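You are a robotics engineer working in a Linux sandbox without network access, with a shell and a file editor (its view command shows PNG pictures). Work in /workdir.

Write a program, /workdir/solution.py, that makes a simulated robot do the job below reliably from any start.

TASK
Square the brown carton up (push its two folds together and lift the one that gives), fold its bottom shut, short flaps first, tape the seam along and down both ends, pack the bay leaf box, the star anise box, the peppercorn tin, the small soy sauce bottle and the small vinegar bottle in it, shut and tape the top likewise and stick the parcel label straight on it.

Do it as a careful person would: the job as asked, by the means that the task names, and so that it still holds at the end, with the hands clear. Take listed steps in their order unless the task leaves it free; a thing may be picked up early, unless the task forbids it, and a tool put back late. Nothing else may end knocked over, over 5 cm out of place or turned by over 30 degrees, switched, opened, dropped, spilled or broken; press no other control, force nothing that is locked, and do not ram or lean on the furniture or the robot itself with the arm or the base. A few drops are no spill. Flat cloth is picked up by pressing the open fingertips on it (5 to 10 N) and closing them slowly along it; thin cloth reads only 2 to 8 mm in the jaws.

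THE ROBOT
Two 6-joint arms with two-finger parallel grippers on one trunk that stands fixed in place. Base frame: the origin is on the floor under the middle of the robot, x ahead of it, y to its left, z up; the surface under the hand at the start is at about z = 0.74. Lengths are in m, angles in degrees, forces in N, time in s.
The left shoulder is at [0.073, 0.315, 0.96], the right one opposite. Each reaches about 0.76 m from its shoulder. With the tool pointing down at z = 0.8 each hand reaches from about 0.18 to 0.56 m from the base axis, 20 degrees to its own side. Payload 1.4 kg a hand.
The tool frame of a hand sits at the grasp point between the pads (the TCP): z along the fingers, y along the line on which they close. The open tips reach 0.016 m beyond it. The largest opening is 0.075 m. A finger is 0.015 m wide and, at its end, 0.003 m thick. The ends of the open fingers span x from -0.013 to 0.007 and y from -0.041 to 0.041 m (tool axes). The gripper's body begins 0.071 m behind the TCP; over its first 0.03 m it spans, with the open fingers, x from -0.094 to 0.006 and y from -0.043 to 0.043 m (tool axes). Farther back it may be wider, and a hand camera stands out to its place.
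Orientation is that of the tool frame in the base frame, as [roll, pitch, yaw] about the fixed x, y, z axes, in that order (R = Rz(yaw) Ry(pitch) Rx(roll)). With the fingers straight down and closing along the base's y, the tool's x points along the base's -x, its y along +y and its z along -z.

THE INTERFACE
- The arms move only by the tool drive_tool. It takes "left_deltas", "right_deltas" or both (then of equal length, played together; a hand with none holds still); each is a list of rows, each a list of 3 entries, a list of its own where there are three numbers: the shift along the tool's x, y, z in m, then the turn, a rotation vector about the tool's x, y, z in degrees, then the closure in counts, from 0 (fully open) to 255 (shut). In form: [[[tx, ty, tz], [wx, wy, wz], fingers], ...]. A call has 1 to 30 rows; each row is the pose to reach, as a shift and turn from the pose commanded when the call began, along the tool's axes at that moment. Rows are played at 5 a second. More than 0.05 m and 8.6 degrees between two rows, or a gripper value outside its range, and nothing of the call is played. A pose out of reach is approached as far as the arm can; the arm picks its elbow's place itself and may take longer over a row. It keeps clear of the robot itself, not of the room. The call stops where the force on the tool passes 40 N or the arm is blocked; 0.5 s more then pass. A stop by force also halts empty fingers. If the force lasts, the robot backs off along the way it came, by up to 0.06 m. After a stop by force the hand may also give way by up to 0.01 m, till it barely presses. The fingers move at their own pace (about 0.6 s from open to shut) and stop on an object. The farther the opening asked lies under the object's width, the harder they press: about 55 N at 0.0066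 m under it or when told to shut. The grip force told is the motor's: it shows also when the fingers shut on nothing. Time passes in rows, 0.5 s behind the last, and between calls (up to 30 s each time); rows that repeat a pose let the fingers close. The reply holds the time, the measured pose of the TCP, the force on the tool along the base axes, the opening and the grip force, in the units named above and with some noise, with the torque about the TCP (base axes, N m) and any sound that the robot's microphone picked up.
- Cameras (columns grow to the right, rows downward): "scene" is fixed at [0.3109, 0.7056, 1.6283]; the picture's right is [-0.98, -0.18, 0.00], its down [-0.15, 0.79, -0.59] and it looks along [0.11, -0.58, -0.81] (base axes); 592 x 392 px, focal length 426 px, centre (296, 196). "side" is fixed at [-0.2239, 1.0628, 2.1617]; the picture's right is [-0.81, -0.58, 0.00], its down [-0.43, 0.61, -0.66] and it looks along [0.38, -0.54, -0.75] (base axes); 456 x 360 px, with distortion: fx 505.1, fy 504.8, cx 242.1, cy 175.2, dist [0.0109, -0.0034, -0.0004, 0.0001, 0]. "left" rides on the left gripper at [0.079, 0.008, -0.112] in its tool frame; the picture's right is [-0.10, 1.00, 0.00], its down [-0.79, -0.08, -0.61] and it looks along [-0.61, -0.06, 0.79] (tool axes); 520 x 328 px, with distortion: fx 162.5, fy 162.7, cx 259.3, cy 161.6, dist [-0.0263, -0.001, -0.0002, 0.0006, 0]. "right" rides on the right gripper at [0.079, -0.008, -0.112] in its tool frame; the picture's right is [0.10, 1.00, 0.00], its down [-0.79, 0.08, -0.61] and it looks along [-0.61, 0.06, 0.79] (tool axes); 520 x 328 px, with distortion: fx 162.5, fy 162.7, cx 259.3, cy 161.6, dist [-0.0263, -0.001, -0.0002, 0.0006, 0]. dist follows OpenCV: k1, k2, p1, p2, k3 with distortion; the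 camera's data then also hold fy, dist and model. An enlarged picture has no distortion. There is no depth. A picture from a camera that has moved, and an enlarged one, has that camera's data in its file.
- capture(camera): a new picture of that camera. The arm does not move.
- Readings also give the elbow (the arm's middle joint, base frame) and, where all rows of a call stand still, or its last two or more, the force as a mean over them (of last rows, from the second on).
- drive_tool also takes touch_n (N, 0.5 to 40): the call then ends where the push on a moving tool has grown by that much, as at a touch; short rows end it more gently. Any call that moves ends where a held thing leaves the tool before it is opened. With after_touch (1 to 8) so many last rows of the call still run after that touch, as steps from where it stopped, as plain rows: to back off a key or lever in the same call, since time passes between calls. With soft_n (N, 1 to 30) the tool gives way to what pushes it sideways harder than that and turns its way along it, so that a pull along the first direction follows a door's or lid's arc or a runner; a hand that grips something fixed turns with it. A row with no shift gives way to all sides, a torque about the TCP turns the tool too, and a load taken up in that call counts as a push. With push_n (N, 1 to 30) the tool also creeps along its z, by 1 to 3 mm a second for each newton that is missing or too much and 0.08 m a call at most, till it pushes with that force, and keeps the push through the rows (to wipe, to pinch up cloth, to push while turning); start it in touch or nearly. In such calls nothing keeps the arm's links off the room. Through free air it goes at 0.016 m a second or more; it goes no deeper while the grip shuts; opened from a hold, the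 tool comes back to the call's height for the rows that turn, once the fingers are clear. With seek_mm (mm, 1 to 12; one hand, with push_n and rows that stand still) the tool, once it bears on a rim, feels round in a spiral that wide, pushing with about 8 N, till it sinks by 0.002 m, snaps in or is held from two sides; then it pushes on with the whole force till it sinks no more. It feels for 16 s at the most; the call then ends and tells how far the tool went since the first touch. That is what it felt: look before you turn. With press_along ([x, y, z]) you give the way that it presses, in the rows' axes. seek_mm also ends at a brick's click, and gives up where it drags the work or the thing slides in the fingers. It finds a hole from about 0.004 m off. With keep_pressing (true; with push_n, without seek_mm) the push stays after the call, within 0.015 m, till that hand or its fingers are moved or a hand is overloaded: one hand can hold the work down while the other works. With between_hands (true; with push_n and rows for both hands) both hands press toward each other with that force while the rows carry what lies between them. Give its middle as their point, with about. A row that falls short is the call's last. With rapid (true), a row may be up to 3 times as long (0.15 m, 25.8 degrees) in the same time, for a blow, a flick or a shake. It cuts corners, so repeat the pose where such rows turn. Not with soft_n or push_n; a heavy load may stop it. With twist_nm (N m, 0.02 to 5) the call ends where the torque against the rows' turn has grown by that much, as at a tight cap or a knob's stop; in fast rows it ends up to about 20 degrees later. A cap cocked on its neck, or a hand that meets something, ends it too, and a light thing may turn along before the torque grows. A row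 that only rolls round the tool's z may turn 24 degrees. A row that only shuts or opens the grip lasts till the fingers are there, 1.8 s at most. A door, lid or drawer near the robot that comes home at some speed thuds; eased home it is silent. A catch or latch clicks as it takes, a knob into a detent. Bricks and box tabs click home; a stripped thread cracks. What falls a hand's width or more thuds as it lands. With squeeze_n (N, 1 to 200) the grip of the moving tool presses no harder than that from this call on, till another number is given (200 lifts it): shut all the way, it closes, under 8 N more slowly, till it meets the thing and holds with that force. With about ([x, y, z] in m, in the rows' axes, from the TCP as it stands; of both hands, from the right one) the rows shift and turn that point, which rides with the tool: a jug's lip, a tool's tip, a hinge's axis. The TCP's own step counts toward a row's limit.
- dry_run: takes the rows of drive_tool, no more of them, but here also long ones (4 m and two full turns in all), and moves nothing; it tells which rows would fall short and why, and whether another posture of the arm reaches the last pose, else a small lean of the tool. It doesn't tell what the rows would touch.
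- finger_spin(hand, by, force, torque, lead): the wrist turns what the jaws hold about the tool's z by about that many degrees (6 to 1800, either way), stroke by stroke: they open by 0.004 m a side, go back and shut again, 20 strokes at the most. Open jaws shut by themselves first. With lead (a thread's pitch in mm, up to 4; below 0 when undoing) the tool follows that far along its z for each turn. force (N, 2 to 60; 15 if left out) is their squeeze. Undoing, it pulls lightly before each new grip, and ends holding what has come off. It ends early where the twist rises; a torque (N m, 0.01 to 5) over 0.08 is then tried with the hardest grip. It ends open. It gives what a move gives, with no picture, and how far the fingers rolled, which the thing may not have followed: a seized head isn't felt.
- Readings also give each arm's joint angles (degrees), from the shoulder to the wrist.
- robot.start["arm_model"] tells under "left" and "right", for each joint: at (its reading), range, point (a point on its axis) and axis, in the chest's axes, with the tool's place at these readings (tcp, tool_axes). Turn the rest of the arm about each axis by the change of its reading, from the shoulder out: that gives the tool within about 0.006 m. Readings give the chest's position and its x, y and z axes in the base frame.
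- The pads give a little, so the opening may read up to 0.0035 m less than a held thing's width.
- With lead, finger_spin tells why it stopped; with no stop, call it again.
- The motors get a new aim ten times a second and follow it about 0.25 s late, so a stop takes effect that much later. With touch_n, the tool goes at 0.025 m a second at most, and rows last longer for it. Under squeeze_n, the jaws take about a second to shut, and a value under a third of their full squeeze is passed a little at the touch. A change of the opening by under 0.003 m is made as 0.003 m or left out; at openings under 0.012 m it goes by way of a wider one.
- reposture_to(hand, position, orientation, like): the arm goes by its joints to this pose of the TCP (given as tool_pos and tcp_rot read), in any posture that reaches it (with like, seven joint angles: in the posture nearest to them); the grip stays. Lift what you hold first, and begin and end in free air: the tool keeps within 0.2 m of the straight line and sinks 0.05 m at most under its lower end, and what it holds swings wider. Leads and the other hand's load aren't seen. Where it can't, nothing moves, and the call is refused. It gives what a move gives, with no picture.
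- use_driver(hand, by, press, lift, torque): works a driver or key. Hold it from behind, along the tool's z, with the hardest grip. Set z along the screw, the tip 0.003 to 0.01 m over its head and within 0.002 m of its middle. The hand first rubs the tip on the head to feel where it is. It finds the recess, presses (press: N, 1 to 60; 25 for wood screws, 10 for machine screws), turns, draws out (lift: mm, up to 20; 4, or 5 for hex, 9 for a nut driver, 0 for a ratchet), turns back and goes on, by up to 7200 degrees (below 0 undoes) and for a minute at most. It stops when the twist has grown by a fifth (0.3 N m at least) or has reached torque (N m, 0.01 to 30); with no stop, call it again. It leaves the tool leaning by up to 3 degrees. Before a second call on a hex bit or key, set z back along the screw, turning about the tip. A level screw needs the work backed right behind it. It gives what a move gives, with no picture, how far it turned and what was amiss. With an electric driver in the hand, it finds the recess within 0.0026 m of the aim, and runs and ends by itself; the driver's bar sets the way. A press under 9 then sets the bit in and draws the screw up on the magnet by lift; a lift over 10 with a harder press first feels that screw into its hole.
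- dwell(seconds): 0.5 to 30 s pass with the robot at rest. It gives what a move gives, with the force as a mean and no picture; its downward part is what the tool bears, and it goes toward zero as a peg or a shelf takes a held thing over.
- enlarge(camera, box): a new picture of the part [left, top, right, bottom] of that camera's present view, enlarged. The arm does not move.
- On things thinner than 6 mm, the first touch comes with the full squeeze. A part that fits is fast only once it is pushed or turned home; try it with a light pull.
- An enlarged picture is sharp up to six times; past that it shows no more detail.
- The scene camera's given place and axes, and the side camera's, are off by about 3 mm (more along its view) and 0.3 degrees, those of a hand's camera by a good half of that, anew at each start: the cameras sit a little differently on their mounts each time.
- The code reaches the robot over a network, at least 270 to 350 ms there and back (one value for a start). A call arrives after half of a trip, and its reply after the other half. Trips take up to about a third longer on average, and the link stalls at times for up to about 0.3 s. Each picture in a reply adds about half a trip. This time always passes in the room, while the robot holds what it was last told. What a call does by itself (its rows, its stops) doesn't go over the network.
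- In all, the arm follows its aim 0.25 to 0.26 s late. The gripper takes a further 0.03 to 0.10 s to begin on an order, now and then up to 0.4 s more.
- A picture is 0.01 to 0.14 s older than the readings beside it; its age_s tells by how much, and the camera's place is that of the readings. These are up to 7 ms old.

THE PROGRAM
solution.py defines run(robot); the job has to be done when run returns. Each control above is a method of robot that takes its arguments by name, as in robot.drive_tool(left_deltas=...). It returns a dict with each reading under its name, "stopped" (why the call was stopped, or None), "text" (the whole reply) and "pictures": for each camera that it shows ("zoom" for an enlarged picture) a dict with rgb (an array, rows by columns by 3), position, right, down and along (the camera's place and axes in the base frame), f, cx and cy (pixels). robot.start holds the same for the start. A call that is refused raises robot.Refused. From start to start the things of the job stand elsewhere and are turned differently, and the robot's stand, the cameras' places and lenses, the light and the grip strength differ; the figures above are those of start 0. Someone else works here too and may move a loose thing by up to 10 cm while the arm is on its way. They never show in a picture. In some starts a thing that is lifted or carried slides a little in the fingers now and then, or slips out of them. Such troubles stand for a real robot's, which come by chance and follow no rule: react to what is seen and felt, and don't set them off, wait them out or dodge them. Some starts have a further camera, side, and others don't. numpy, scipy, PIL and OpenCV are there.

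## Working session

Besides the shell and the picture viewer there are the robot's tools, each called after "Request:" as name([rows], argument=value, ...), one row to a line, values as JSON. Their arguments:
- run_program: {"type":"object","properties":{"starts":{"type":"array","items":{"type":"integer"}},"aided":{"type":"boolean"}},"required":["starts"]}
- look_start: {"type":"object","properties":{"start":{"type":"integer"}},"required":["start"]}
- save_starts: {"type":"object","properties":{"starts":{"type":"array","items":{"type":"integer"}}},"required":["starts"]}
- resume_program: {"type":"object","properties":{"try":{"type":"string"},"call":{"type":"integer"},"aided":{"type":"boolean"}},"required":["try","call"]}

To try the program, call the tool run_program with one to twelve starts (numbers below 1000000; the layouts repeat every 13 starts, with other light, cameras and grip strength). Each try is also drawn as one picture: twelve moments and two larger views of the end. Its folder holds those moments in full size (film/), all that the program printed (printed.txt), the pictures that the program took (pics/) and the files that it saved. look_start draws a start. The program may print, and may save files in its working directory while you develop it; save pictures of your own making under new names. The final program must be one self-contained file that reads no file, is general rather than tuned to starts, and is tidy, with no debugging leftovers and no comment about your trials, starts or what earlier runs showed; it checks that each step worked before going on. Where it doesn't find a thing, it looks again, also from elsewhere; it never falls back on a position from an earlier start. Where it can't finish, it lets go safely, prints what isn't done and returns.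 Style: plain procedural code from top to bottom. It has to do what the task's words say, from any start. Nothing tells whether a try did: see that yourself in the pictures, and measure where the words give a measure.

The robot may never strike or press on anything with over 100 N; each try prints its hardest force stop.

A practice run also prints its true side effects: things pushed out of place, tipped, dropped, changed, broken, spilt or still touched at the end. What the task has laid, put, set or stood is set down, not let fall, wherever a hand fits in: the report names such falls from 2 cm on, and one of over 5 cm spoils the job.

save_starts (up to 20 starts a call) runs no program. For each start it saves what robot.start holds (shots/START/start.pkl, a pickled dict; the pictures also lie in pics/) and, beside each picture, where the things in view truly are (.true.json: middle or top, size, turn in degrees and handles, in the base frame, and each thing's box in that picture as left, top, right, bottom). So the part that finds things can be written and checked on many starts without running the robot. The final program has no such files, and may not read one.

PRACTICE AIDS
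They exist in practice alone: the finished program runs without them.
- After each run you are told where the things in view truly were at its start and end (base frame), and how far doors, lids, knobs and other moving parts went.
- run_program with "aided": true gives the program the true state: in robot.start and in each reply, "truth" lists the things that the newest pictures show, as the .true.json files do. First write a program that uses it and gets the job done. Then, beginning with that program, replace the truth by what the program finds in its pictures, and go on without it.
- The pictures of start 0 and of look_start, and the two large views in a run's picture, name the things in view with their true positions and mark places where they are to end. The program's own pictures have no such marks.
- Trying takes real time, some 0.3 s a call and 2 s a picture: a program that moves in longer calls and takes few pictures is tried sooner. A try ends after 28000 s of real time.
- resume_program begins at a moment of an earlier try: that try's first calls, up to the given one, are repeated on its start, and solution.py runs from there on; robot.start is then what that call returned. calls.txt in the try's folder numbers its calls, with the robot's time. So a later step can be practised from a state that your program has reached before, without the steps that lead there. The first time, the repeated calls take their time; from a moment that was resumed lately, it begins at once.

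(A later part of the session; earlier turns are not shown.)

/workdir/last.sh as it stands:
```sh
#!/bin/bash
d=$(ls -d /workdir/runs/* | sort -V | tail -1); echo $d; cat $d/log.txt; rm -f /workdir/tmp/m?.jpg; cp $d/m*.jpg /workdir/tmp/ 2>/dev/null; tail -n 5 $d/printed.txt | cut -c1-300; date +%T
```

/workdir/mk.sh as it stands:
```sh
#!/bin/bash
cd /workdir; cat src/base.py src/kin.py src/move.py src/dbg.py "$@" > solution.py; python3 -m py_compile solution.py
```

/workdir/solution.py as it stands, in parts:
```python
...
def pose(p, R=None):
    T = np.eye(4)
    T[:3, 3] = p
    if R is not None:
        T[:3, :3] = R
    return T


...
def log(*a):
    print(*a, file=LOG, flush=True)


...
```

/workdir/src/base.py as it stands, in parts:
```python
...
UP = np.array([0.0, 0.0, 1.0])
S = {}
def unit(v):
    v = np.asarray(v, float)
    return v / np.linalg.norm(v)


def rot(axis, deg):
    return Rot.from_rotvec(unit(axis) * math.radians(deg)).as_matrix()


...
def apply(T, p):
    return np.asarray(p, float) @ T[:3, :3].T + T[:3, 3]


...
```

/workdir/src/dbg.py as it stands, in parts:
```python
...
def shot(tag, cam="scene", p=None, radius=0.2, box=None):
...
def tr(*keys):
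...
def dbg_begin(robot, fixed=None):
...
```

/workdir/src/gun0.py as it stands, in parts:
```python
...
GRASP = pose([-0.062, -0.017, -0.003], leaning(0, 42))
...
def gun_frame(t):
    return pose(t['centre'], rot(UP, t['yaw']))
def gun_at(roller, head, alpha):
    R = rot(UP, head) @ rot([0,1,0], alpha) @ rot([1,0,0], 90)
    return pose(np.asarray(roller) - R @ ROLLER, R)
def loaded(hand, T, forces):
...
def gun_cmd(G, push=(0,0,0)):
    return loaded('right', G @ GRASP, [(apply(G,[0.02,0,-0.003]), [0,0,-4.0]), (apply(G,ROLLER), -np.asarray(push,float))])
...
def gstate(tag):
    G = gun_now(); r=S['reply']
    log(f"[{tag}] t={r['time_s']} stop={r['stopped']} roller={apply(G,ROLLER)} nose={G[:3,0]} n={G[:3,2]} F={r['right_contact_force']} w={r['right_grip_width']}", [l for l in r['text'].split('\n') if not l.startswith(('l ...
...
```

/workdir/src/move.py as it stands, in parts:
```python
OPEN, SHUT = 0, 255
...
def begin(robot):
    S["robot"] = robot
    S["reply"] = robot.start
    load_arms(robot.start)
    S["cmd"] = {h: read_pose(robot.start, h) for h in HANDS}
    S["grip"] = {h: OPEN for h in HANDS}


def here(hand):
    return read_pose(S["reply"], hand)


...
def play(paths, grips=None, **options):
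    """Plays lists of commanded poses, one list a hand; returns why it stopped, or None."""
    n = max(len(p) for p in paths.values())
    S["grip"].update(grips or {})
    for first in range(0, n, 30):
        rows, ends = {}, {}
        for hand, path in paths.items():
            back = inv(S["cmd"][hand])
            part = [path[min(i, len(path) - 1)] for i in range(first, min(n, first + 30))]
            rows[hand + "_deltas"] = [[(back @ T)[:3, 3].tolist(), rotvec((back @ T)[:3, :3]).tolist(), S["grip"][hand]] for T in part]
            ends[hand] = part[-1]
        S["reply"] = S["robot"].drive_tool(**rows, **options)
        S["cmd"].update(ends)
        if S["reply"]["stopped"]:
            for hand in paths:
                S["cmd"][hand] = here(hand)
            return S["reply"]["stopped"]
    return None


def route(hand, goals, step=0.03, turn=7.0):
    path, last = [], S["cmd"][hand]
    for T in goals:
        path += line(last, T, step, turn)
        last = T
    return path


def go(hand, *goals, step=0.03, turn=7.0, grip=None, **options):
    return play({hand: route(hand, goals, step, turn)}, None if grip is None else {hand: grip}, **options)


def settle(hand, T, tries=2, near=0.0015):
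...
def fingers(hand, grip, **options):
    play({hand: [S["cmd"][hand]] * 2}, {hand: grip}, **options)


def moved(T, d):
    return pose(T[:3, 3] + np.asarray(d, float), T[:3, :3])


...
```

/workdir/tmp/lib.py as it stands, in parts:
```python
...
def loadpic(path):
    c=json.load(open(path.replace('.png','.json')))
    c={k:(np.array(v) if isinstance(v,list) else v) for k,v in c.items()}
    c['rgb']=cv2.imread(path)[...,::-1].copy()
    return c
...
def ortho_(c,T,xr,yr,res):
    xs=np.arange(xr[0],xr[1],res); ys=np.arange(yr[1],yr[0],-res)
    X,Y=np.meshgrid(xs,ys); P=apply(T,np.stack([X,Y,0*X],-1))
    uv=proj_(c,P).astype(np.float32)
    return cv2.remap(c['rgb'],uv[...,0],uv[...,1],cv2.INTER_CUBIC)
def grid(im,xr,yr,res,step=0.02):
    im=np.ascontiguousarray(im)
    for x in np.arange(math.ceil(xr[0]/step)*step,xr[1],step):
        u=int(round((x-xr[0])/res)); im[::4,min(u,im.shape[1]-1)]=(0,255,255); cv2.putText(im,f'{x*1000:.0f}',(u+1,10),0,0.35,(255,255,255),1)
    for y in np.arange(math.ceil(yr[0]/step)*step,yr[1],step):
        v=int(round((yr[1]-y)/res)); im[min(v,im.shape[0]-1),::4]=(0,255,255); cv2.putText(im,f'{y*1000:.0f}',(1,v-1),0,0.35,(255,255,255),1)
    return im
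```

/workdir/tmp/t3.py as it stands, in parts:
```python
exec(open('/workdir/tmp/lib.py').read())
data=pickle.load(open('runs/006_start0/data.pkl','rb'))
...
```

View /workdir/tmp/m0.jpg

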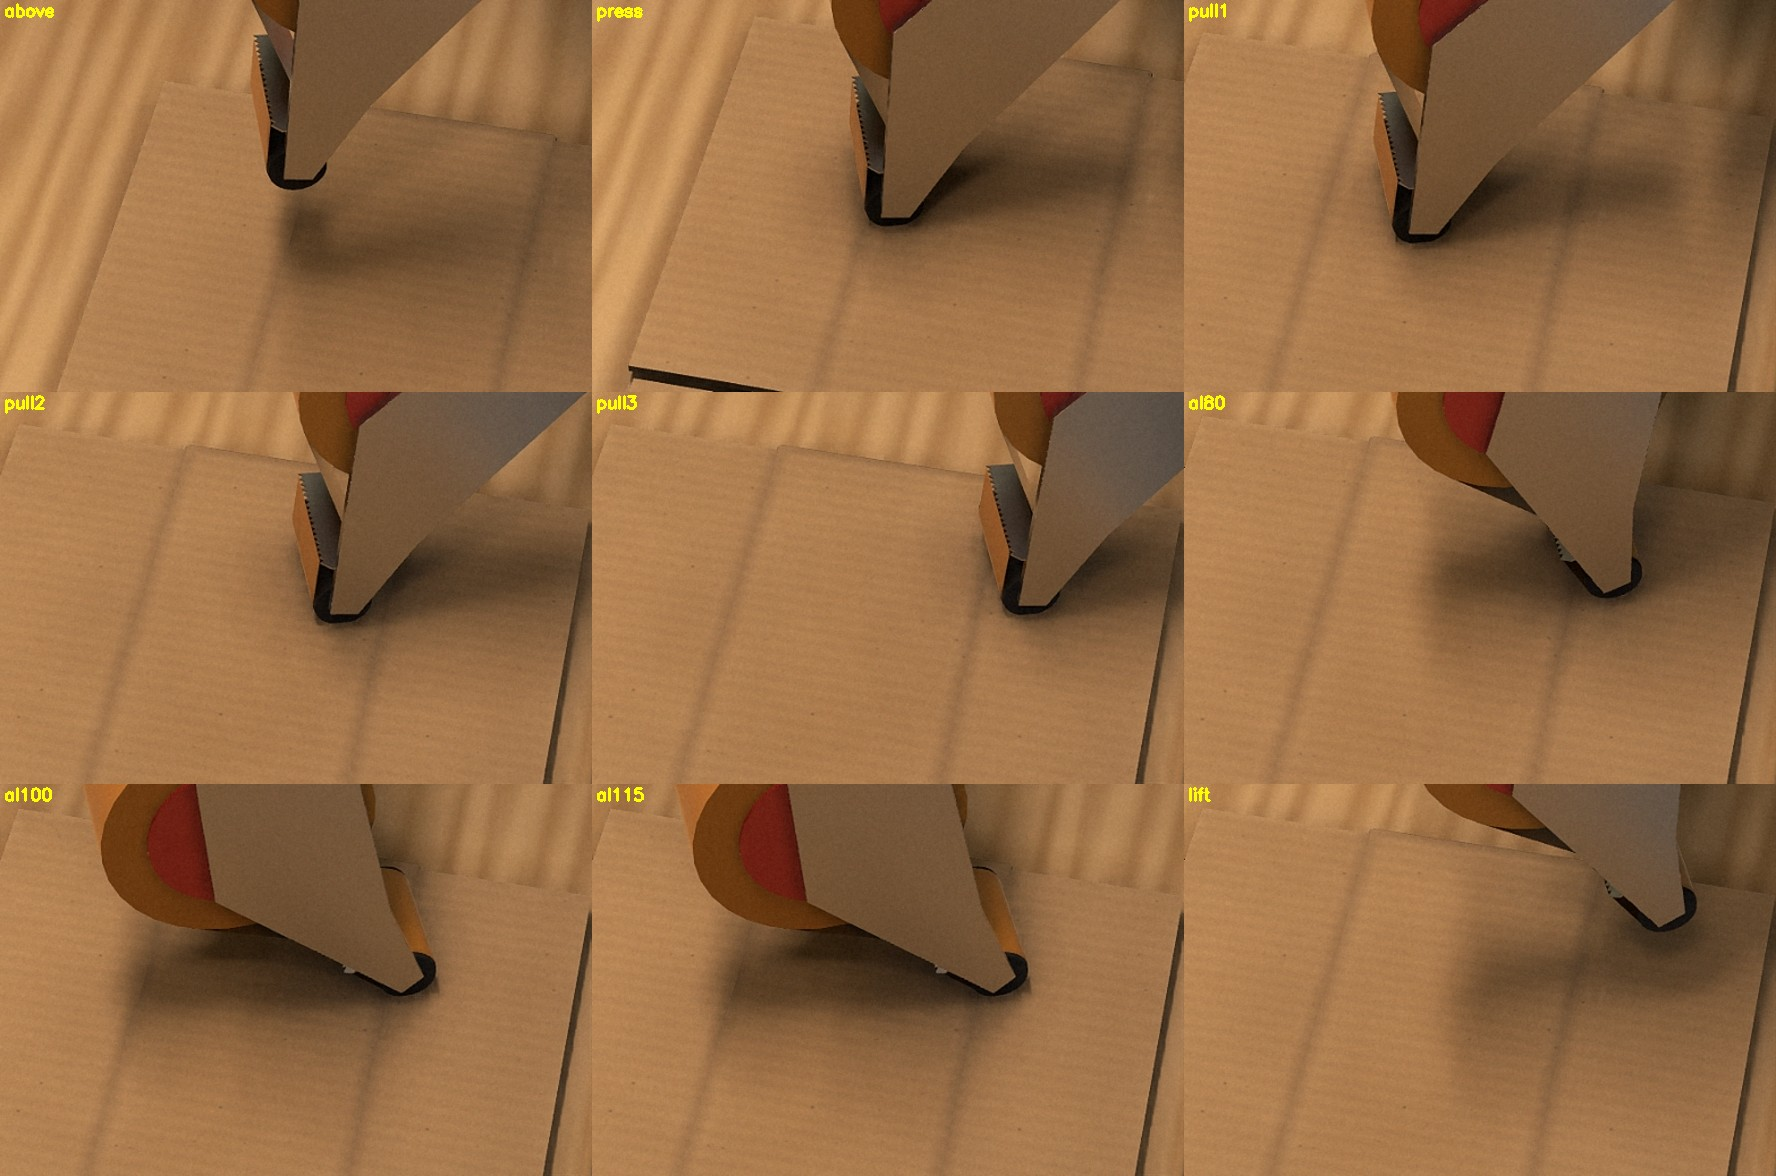

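```bash
cd /workdir && cat > exp/e4.py <<'E'

def run(robot):
    begin(robot); dbg_begin(robot)
    G = gun_frame(S['truth']['red tape gun'])
    T = G @ GRASP
    A = moved(T,[-0.02,0,0.07])
    go('right',moved(A,[0,0,0.05]), A, T,step=0.02); settle('right', T)
    fingers('right', SHUT)
    go('right', gun_cmd(moved(G,[0,0,0.2])), step=0.02)
    H=20
    d=rot(UP,H)@[-1,0,0]
    p0=np.array([0.46,-0.10,0.765])
    for al,f in ((10,5),(45,8),(80,12)):
        go('right', gun_cmd(gun_at(p0+[0,0,0.06],H,al)), step=0.02); gstate('above')
        go('right', gun_cmd(gun_at(p0,H,al),[0,0,-f]), step=0.01); gstate('press')
        robot.dwell(seconds=1.5)
        shot('press','scene',p0,0.08)
        p=p0+d*0.08
        go('right', gun_cmd(gun_at(p,H,al),[0,0,-f]), step=0.008); gstate(f'pull')
        shot(f'pull','scene',p0+d*0.06,0.08)
        go('right', gun_cmd(gun_at(p+[0,0,0.05],H,al)), step=0.008); gstate('lift')
        shot('lift','scene',p0+d*0.06,0.08); tr('gun')
E
./mk.sh src/gun0.py exp/e4.py
```

```text
(no output)
```

Request:
run_program(starts=[0], aided=true)

```text
start 0: the program ran to its end; ended at 59 s after 28 calls; force stops 0; side effects: padala gun is still touched; picture: runs/009_start0/film.png
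truly, at the start (base frame, m): brown carton middle [0.419, 0.047, 0.742], turned -91.0 degrees; bay leaf box middle [0.67, 0.404, 0.76], turned 139.0 degrees; brown carton inside top [0.375, 0.048, 0.818], turned -91.0 degrees; star anise box middle [0.585, 0.306, 0.764], turned 139.0 degrees; peppercorn tin middle [0.497, 0.33, 0.772], turned 139.0 degrees; small soy sauce bottle middle [0.633, 0.49, 0.784], turned 139.0 degrees; small vinegar bottle middle [0.564, 0.41, 0.784], turned 139.0 degrees; parcel label middle [0.461, -0.459, 0.815], turned -94.0 degrees; label feeder middle [0.487, -0.461, 0.777], turned -94.0 degrees; red tape gun middle [0.469, -0.287, 0.769], turned -4.0 degrees; brown carton right bottom flap middle [0.33, -0.136, 0.744], turned to -0.0 degrees (shut 90.0, open 0.0); brown carton back bottom flap middle [0.327, -0.101, 0.751], turned to 0.0 degrees (shut 90.0, open 0.0); brown carton back wall middle [0.416, -0.103, 0.751], turned to 178.0 degrees (shut 90.0, open 0.0); brown carton back top flap middle [0.504, -0.105, 0.751], turned to 0.0 degrees (shut 90.0, open 0.0)
truly, at the end (base frame, m): brown carton middle [0.419, 0.047, 0.742], turned -91.0 degrees; bay leaf box middle [0.67, 0.404, 0.76], turned 139.0 degrees; brown carton inside top [0.375, 0.048, 0.818], turned -91.0 degrees; star anise box middle [0.585, 0.306, 0.764], turned 139.0 degrees; peppercorn tin middle [0.497, 0.33, 0.772], turned 139.0 degrees; small soy sauce bottle middle [0.633, 0.49, 0.784], turned 139.0 degrees; small vinegar bottle middle [0.564, 0.41, 0.784], turned 139.0 degrees; parcel label middle [0.461, -0.459, 0.815], turned -94.0 degrees; red tape gun middle [0.451, -0.117, 0.947], turned 8.0 degrees; brown carton back wall middle [0.416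, -0.103, 0.751], turned to 178.0 degrees (shut 90.0, open 0.0); brown carton back top flap middle [0.504, -0.105, 0.751], turned to 0.4 degrees (shut 90.0, open 0.0); brown carton back bottom flap middle [0.327, -0.1, 0.751], turned to 0.0 degrees (shut 90.0, open 0.0); brown carton front top flap middle [0.508, 0.045, 0.742], turned to 0.0 degrees (shut 90.0, open 0.0); brown carton front bottom flap middle [0.331, 0.049, 0.742], turned to -0.0 degrees (shut 90.0, open 0.0); brown carton left wall middle [0.42, 0.082, 0.748], turned to 2.0 degrees (shut 90.0, open 0.0); brown carton left top flap middle [0.505, 0.08, 0.748], turned to -0.0 degrees (shut 90.0, open 0.0)
truly, parts that move: brown carton right bottom flap turns from 90 (shut) to 0 (open) degrees: -0 at the start, -0 to -0 on the way, 0 at the end; brown carton back bottom flap turns from 90 (shut) to 0 (open) degrees: 0 at the start, 0 to 0 on the way, 0 at the end; brown carton back wall turns from 90 (shut) to 0 (open) degrees: 178 at the start, 178 to 178 on the way, 178 at the end; brown carton back top flap turns from 90 (shut) to 0 (open) degrees: 0 at the start, 0 to 0.4 on the way, 0.4 at the end; brown carton front bottom flap turns from 90 (shut) to 0 (open) degrees: 0 at the start, 0 to 0 on the way, -0 at the end; brown carton front top flap turns from 90 (shut) to 0 (open) degrees: 0 at the start, 0 to 0 on the way, 0 at the end; brown carton left bottom flap turns from 90 (shut) to 0 (open) degrees: 0 at the start, 0 to 0 on the way, 0 at the end; brown carton left wall turns from 90 (shut) to 0 (open) degrees: 2 at the start, 2 to 2 on the way, 2 at the end
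```

```bash
cd /workdir && ./last.sh
```

```text
/workdir/runs/009_start0
[above] t=14.0 stop=None roller=[ 0.4636 -0.1066  0.823 ] nose=[ 0.9315  0.317  -0.1785] n=[ 0.3245 -0.9458  0.0136] F=[1.7, -1.3, -3.3] w=0.0219 []
!! margin -8.768387923923427 [ -9.8527  53.7442 162.9851 -96.7684  13.4491  68.1904] [ -9.8527  54.2674 163.3558 -93.2391  14.8107  70.7161]
[press] t=16.3 stop=None roller=[ 0.4567 -0.1052  0.7652] nose=[ 0.9186  0.3139 -0.24  ] n=[ 0.3189 -0.9476 -0.0186] F=[0.4, -1.0, 0.4] w=0.0219 ["right hand out of reach, approached as far as the arm can: row 7 (row 7: the arm would meet the robot's body; short by 0.012 m and 2.0 degrees)"]
[pull] t=21.2 stop=None roller=[ 0.4336 -0.1114  0.7622] nose=[ 0.9118  0.3259 -0.2497] n=[ 0.3309 -0.9434 -0.0232] F=[1.2, 0.5, -2.6] w=0.0219 ["right hand out of reach, approached as far as the arm can: row 4 (row 4: the arm would meet the robot's body; short by 0.008 m and 0.0 degrees)"]
[lift] t=24.1 stop=None roller=[ 0.4484 -0.1244  0.8123] nose=[ 0.937   0.2732 -0.2176] n=[ 0.2686 -0.9619 -0.0511] F=[0.5, 1.5, -5.6] w=0.0219 ['right hand out of reach, approached as far as the arm can: row 7 (row 7: joint 4 at its end (1 is at the shoulder); short by 0.007 m and 1.0 degrees)']
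   truth: red tape gun c=[0.332, -0.172, 0.889] yaw=15.0 tilt=93 z=[0.792, 0.986] [[0.24, -0.195, 0.893]]
[above] t=27.6 stop=None roller=[ 0.5105 -0.0834  0.8274] nose=[ 0.6622  0.2454 -0.708 ] n=[ 0.3463 -0.9381 -0.0012] F=[-4.9, 1.2, -4.4] w=0.0219 []
[press] t=30.8 stop=None roller=[ 0.5082 -0.096   0.7608] nose=[ 0.6472  0.1975 -0.7363] n=[ 0.3253 -0.945   0.0324] F=[-2.1, -0.2, 5.6] w=0.0219 []
[pull] t=36.8 stop=None roller=[ 0.4397 -0.1212  0.7584] nose=[ 0.6567  0.2053 -0.7257] n=[ 0.341  -0.9391  0.0429] F=[4.1, 0.2, 1.6] w=0.0219 []
[lift] t=40.7 stop=None roller=[ 0.4333 -0.1167  0.8053] nose=[ 0.6468  0.2169 -0.7312] n=[ 0.3338 -0.9425  0.0157] F=[0.0, 0.0, -3.9] w=0.0219 []
   truth: red tape gun c=[0.379, -0.144, 0.944] yaw=17.0 tilt=88 z=[0.788, 1.1] [[0.306, -0.167, 1.001]]
[above] t=44.5 stop=None roller=[ 0.5243 -0.0792  0.8219] nose=[ 0.2681  0.084  -0.9597] n=[ 0.3404 -0.9402  0.0128] F=[-6.1, -0.2, -8.4] w=0.0219 ['right hand out of reach, approached as far as the arm can: row 11 (row 11: joint 4 at its end (1 is at the shoulder); short by 0.021 m and 4.0 degrees)']
[press] t=47.9 stop=None roller=[ 0.5054 -0.1013  0.7564] nose=[ 0.2045  0.0153 -0.9787] n=[ 0.34   -0.9388  0.0564] F=[2.7, -0.7, 8.1] w=0.0219 []
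[pull] t=54.1 stop=None roller=[ 0.4716 -0.1174  0.7568] nose=[ 0.3223  0.0513 -0.9452] n=[ 0.3518 -0.9335  0.0693] F=[6.8, 0.0, 6.7] w=0.0219 []
[lift] t=58.1 stop=None roller=[ 0.4285 -0.1171  0.7951] nose=[ 0.2035  0.0468 -0.978 ] n=[ 0.3398 -0.9401  0.0257] F=[1.5, -0.5, -5.8] w=0.0219 []
   truth: red tape gun c=[0.451, -0.117, 0.947] yaw=8.0 tilt=87 z=[0.783, 1.111] [[0.416, -0.126, 1.035]]
12:14:45
```

View /workdir/tmp/m0.jpg

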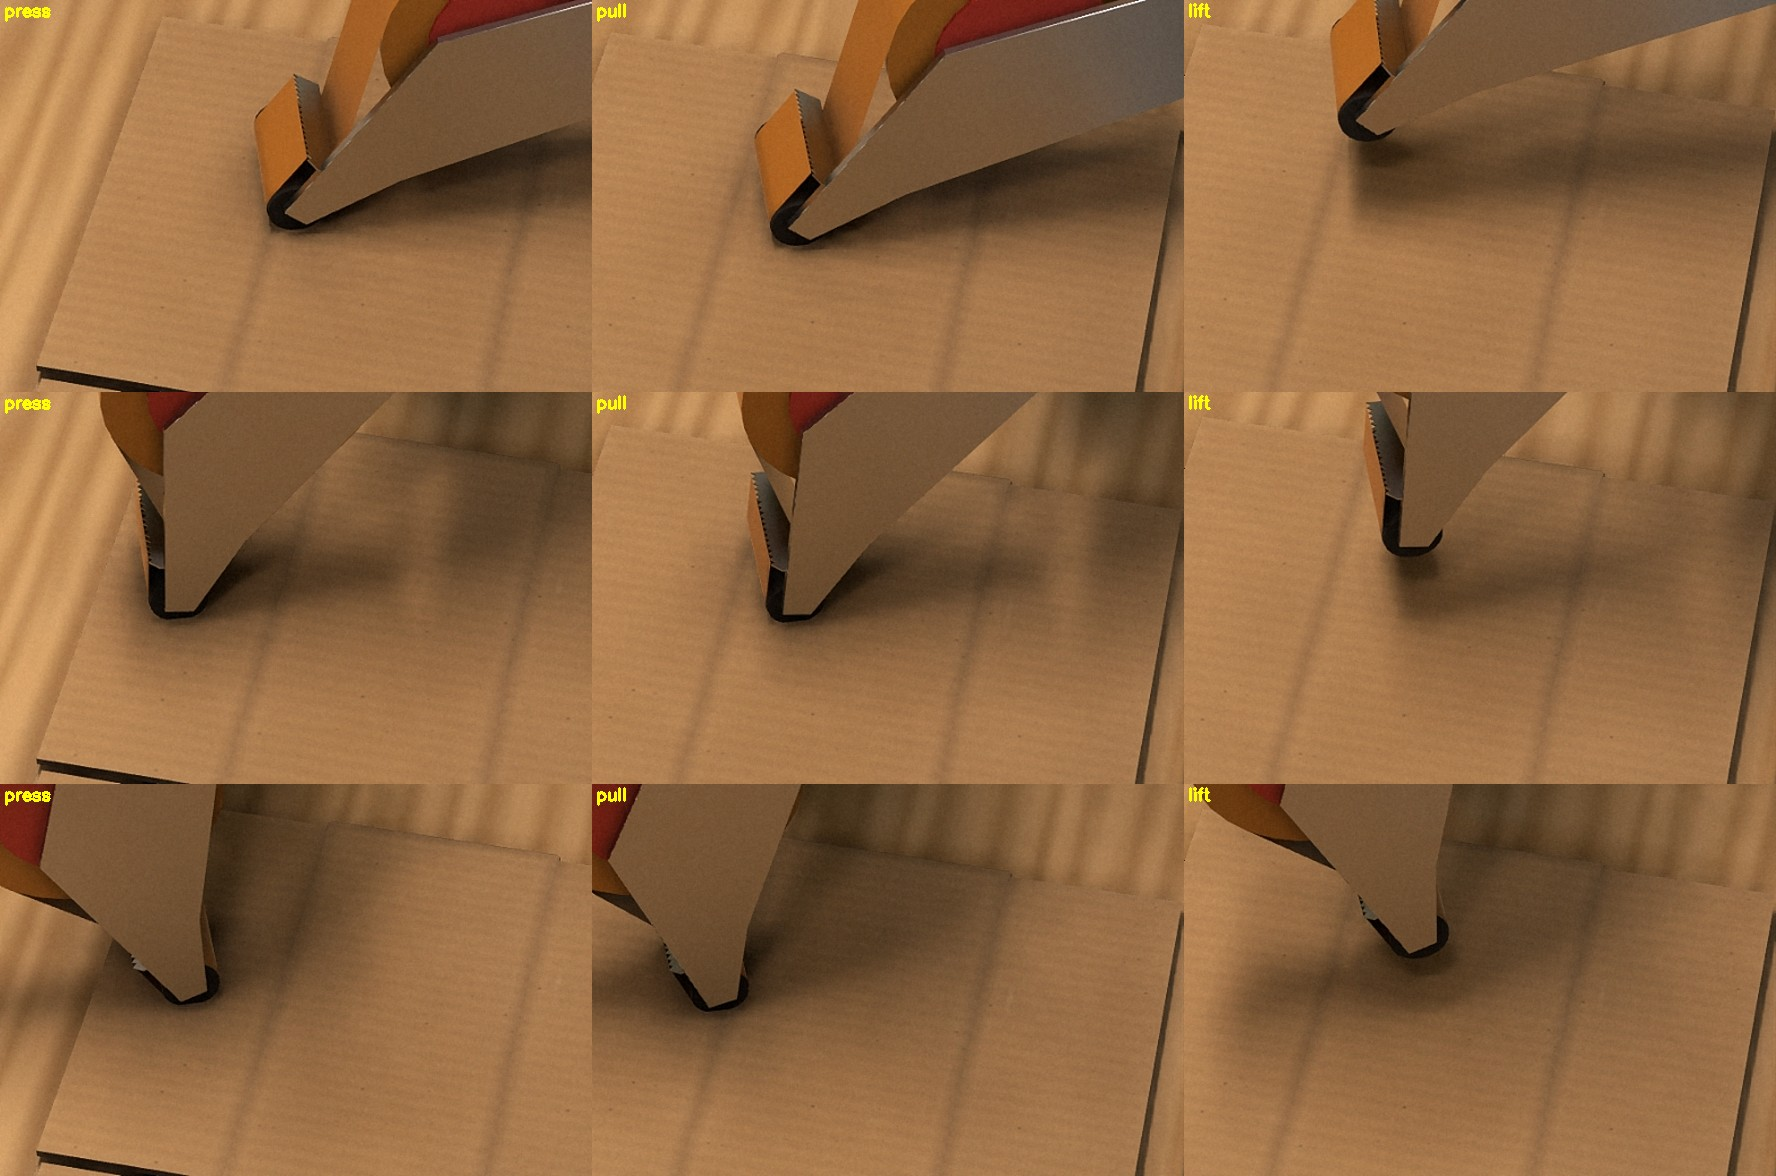

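```bash
cd /workdir
cat > tmp/t4.py <<'E'
exec(open('/workdir/tmp/lib.py').read())
ims=[]
for i in range(13):
    c=loadpic(f'shots/{i}/pics/000_scene.png')
    T=pose([0,0,0.74],rot(UP,-90))
    xr,yr=(-0.72,0.62),(0.15,0.85)
    im=grid(ortho_(c,T,xr,yr,0.003),xr,yr,0.003,0.1)
    cv2.putText(im,str(i),(30,35),0,0.8,(255,255,0),2)
    ims.append(im)
ims+= [ims[0]*0]*3
cv2.imwrite('tmp/a.jpg',np.vstack([np.hstack(ims[i:i+4]) for i in range(0,16,4)])[...,::-1])
E
python3 tmp/t4.py
```

```text
(no output)
```

View /workdir/tmp/a.jpg

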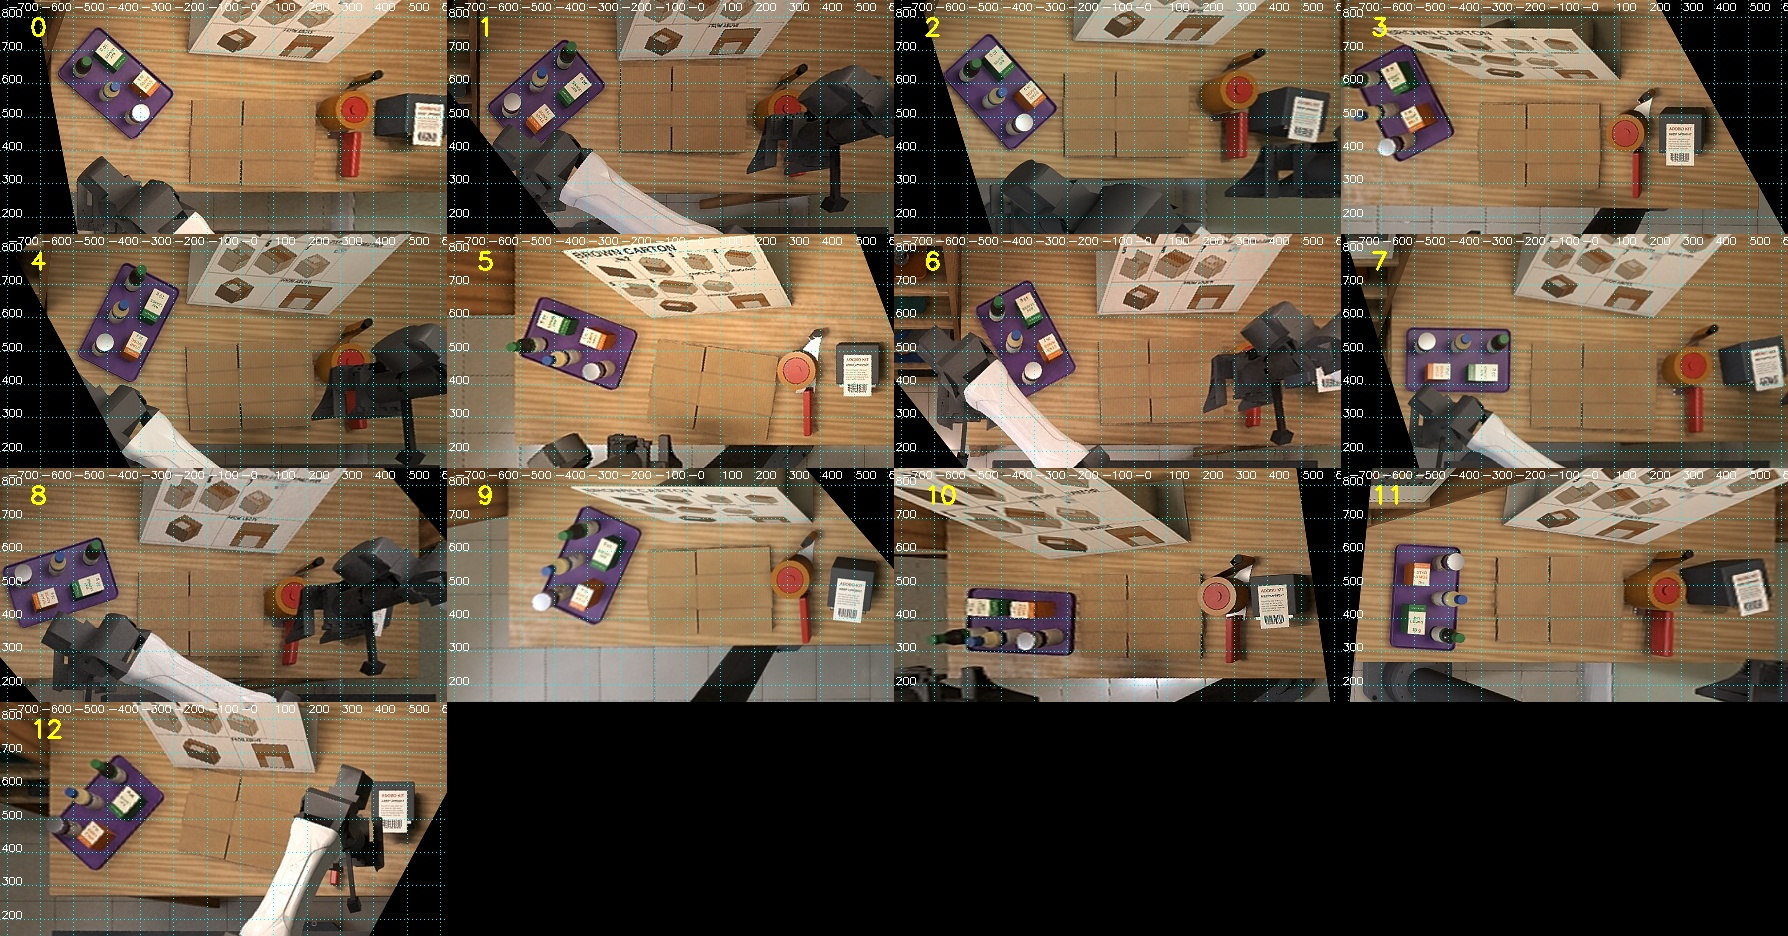

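```bash
cd /workdir && python3 - <<'E'
import re
s=open('src/move.py').read()
s=s.replace('''        if S["reply"]["stopped"]:
            for hand in paths:
                S["cmd"][hand] = here(hand)
            return S["reply"]["stopped"]
''','''        short = [l for l in S["reply"]["text"].split("\\n") if "out of reach" in l]
        if S["reply"]["stopped"] or short:
            for hand in paths:
                S["cmd"][hand] = here(hand)
            log("!! stopped", S["reply"]["stopped"], short)
            return S["reply"]["stopped"] or "out of reach"
''')
open('src/move.py','w').write(s)
E
cat > exp/common.py <<'E'

TABLE=0.74
def tool(z, xdir):
    z=unit(z); x=unit(np.asarray(xdir,float)-z*np.dot(xdir,z))
    return np.column_stack([x,np.cross(z,x),z])
def tip(p,R,off=(-0.003,0,0.016)):
    return pose(np.asarray(p,float)-R@np.array(off),R)
def pushc(hand,T,f=(0,0,0)):
    return loaded(hand,T,[(T[:3,3],-np.asarray(f,float))])
def tips(tag,*hands):
    r=S['reply']
    log(f"[{tag}] t={r['time_s']}", *[f"{h} tip={apply(here(h),[-0.003,0,0.016])} lag={np.round((here(h)[:3,3]-S['cmd'][h][:3,3])*1000)} F={r[h+'_contact_force']} w={r[h+'_grip_width']}" for h in hands], [l for l in r['text'].split('\n') if not l.startswith(('left','right','chest','time'))] or '')
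def ctr():
    out=[]
    for n,t in S['fresh'].items():
        if n=='brown carton': out.insert(0,f"c={t['centre']} yaw={t['yaw']} tilt={t['tilt']} z={t['foot_top_z']}")
        elif 'now' in t: out.append(''.join(w[0] for w in n.split()[2:]).replace('f','F',1 if 'front' in n else 0)+f"={t['now']:.0f}")
        elif 'carton' in n and 'inside' not in n: out.append(str(t))
    log('   truth', ' '.join(out))
E
cat > exp/s1.py <<'E'

def run(robot):
    begin(robot); dbg_begin(robot)
    t=S['truth']['brown carton']
    C=pose([t['centre'][0],t['centre'][1],TABLE],rot(UP,t['yaw']+90))
    Rc=C[:3,:3]
    RL=Rc@tool([0.35,-0.75,-1],[-1,0,0]); RR=Rc@tool([0.35,0.3,-1],[-1,0,0])
    def L(v,w): return tip(apply(C,[0,v,w]),RL)
    def R(v,w): return tip(apply(C,[-0.01,v,w]),RR)
    play({'left':route('left',[L(0.13,0.15),L(0.13,0.03)],0.025),'right':route('right',[R(-0.275,0.15),R(-0.275,0.03)],0.025)},{'left':SHUT,'right':SHUT})
    play({'left':route('left',[L(0.13,-0.005)],0.008),'right':route('right',[R(-0.275,-0.005)],0.008)}); tips('down','left','right')
    shot('down','scene',apply(C,[0,-0.26,0.02]),0.1)
    play({'left':route('left',[L(0.105,-0.003)],0.005),'right':route('right',[R(-0.245,-0.003)],0.005)}); tips('squeeze','left','right')
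    shot('squeeze','scene',apply(C,[0,-0.26,0.02]),0.1); ctr()
    last=0
    for th in (15,40,70,100):
        path=[R(-0.11-0.138*math.cos(math.radians(a)),0.138*math.sin(math.radians(a))) for a in np.arange(last+2.5,th+0.1,2.5)]
        last=th
        play({'right':path}); tips(f'th{th}','left','right')
        shot(f'th{th}','side',apply(C,[0,-0.05,0.08]),0.22); ctr()
    play({'left':route('left',[L(0.15,0.03),L(0.2,0.2)],0.02),'right':route('right',[R(-0.16,0.15),R(-0.3,0.2)],0.02)})
    shot('free','side',apply(C,[0,-0.05,0.08]),0.22); ctr()
    robot.dwell(seconds=5)
    shot('free','scene',apply(C,[0,-0.05,0.08]),0.22); ctr()
E
./mk.sh src/gun0.py exp/common.py exp/s1.py
```

```text
(no output)
```

Request:
run_program(starts=[0], aided=true)

```text
start 0: the program ran to its end; ended at 35 s after 17 calls; force stops 0; side effects: none; picture: runs/010_start0/film.png
truly, at the start (base frame, m): brown carton middle [0.419, 0.047, 0.742], turned -91.0 degrees; bay leaf box middle [0.67, 0.404, 0.76], turned 139.0 degrees; brown carton inside top [0.375, 0.048, 0.818], turned -91.0 degrees; star anise box middle [0.585, 0.306, 0.764], turned 139.0 degrees; peppercorn tin middle [0.497, 0.33, 0.772], turned 139.0 degrees; small soy sauce bottle middle [0.633, 0.49, 0.784], turned 139.0 degrees; small vinegar bottle middle [0.564, 0.41, 0.784], turned 139.0 degrees; parcel label middle [0.461, -0.459, 0.815], turned -94.0 degrees; label feeder middle [0.487, -0.461, 0.777], turned -94.0 degrees; red tape gun middle [0.469, -0.287, 0.769], turned -4.0 degrees; brown carton right bottom flap middle [0.33, -0.136, 0.744], turned to -0.0 degrees (shut 90.0, open 0.0); brown carton back bottom flap middle [0.327, -0.101, 0.751], turned to 0.0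 degrees (shut 90.0, open 0.0); brown carton back wall middle [0.416, -0.103, 0.751], turned to 178.0 degrees (shut 90.0, open 0.0); brown carton back top flap middle [0.504, -0.105, 0.751], turned to 0.0 degrees (shut 90.0, open 0.0)
truly, at the end (base frame, m): brown carton middle [0.421, 0.052, 0.742], turned -92.0 degrees; bay leaf box middle [0.67, 0.404, 0.76], turned 139.0 degrees; brown carton inside top [0.376, 0.054, 0.818], turned -92.0 degrees; star anise box middle [0.585, 0.306, 0.764], turned 139.0 degrees; peppercorn tin middle [0.497, 0.33, 0.772], turned 139.0 degrees; small soy sauce bottle middle [0.633, 0.49, 0.784], turned 139.0 degrees; small vinegar bottle middle [0.564, 0.41, 0.784], turned 139.0 degrees; parcel label middle [0.461, -0.459, 0.815], turned -94.0 degrees; red tape gun middle [0.469, -0.287, 0.769], turned -4.0 degrees; brown carton right wall middle [0.413, -0.133, 0.744], turned to 2.0 degrees (shut 90.0, open 0.0); brown carton right bottom flap middle [0.328, -0.129, 0.744], turned to -0.0 degrees (shut 90.0, open 0.0); brown carton left wall middle [0.422, 0.087, 0.748], turned to 2.0 degrees (shut 90.0, open 0.0); brown carton back wall middle [0.415, -0.097, 0.751], turned to 178.0 degrees (shut 90.0, open 0.0); brown carton left bottom flap middle [0.337, 0.091, 0.748], turned to 0.0 degrees (shut 90.0, open 0.0); brown carton back bottom flap middle [0.326, -0.094, 0.751], turned to 0.0 degrees (shut 90.0, open 0.0); brown carton left top flap middle [0.507, 0.084, 0.748], turned to 0.0 degrees (shut 90.0, open 0.0)
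truly, parts that move: brown carton right bottom flap turns from 90 (shut) to 0 (open) degrees: -0 at the start, -0 to -0 on the way, -0 at the end; brown carton back bottom flap turns from 90 (shut) to 0 (open) degrees: 0 at the start, 0 to 0 on the way, 0 at the end; brown carton back wall turns from 90 (shut) to 0 (open) degrees: 178 at the start, 178 to 178 on the way, 178 at the end; brown carton back top flap turns from 90 (shut) to 0 (open) degrees: 0 at the start, 0 to 0 on the way, 0 at the end; brown carton left wall turns from 90 (shut) to 0 (open) degrees: 2 at the start, 2 to 2 on the way, 2 at the end; brown carton left bottom flap turns from 90 (shut) to 0 (open) degrees: 0 at the start, 0 to 0 on the way, 0 at the end; brown carton left top flap turns from 90 (shut) to 0 (open) degrees: 0 at the start, 0 to 0 on the way, 0 at the end; brown carton front bottom flap turns from 90 (shut) to 0 (open) degrees: 0 at the start, 0 to 0 on the way, 0 at the end
```

```bash
cd /workdir && ./last.sh
```

```text
/workdir/runs/010_start0
[down] t=6.9 left tip=[0.4241 0.179  0.75  ] lag=[ 3.  2. 15.] F=[-5.4, 2.9, 10.0] w=0.0 right tip=[ 0.4057 -0.2292  0.7447] lag=[ 1. -1. 10.] F=[-2.8, -1.6, 7.4] w=0.0 
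[squeeze] t=9.9 left tip=[0.4291 0.167  0.7507] lag=[ 8. 15. 14.] F=[-1.9, 8.8, 10.4] w=0.0 right tip=[ 0.4064 -0.2255  0.7444] lag=[  2. -26.   8.] F=[-4.7, -9.8, 13.9] w=0.0 
   truth c=[0.419, 0.047, 0.742] yaw=-91.0 tilt=0 z=[0.74, 0.743] lw=2 rbf=-0 ltf=0 lbf=0 bw=178 bbf=0 Ftf=0
[th15] t=12.6 left tip=[0.4289 0.1669 0.7508] lag=[ 8. 15. 14.] F=[-2.6, 9.1, 11.6] w=0.0 right tip=[ 0.404  -0.2015  0.7699] lag=[-1. -5. -6.] F=[-0.3, -0.4, -2.5] w=0.0 
   truth c=[0.421, 0.052, 0.742] yaw=-92.0 tilt=0 z=[0.74, 0.743] lw=2 rbf=-0 bw=178 lbf=0 ltf=0 bbf=0 Fbf=0
[th40] t=16.2 left tip=[0.4289 0.1668 0.7508] lag=[ 8. 14. 14.] F=[-1.2, 9.9, 11.7] w=0.0 right tip=[ 0.4009 -0.1699  0.8236] lag=[-4. -1. -5.] F=[0.1, -0.7, -2.7] w=0.0 
   truth c=[0.421, 0.052, 0.742] yaw=-92.0 tilt=0 z=[0.74, 0.743] lw=2 bw=178 rbf=-0 lbf=0 ltf=0 bbf=0 Fbf=0 Ftf=0
[th70] t=20.1 left tip=[0.429  0.1668 0.7508] lag=[ 8. 14. 14.] F=[-2.7, 9.3, 12.1] w=0.0 right tip=[ 0.4045 -0.1107  0.8663] lag=[-2. -1. -3.] F=[-2.3, -2.0, -1.1] w=0.0 
   truth c=[0.421, 0.052, 0.742] yaw=-92.0 tilt=0 z=[0.74, 0.743] lw=2 lbf=0 ltf=0 bw=178 bbf=0 rbf=-0 Fbf=0 Ftf=0
[th100] t=24.0 left tip=[0.429  0.1667 0.7508] lag=[ 8. 14. 14.] F=[-0.8, 8.9, 10.4] w=0.0 right tip=[ 0.4073 -0.0401  0.877 ] lag=[-0. -1.  1.] F=[-3.5, -2.2, -0.4] w=0.0 
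   truth c=[0.421, 0.052, 0.742] yaw=-92.0 tilt=0 z=[0.74, 0.743] lw=2 lbf=0 ltf=0 bw=178 Fbf=0 Ftf=0 bbf=0 rbf=-0
   truth c=[0.421, 0.052, 0.742] yaw=-92.0 tilt=0 z=[0.74, 0.743] rbf=-0 lw=2 bw=178 lbf=0 bbf=0 ltf=0 btf=0
   truth c=[0.421, 0.052, 0.742] yaw=-92.0 tilt=0 z=[0.74, 0.743] rbf=-0 lw=2 bw=178 lbf=0 bbf=0 ltf=0 btf=0
12:17:02
```

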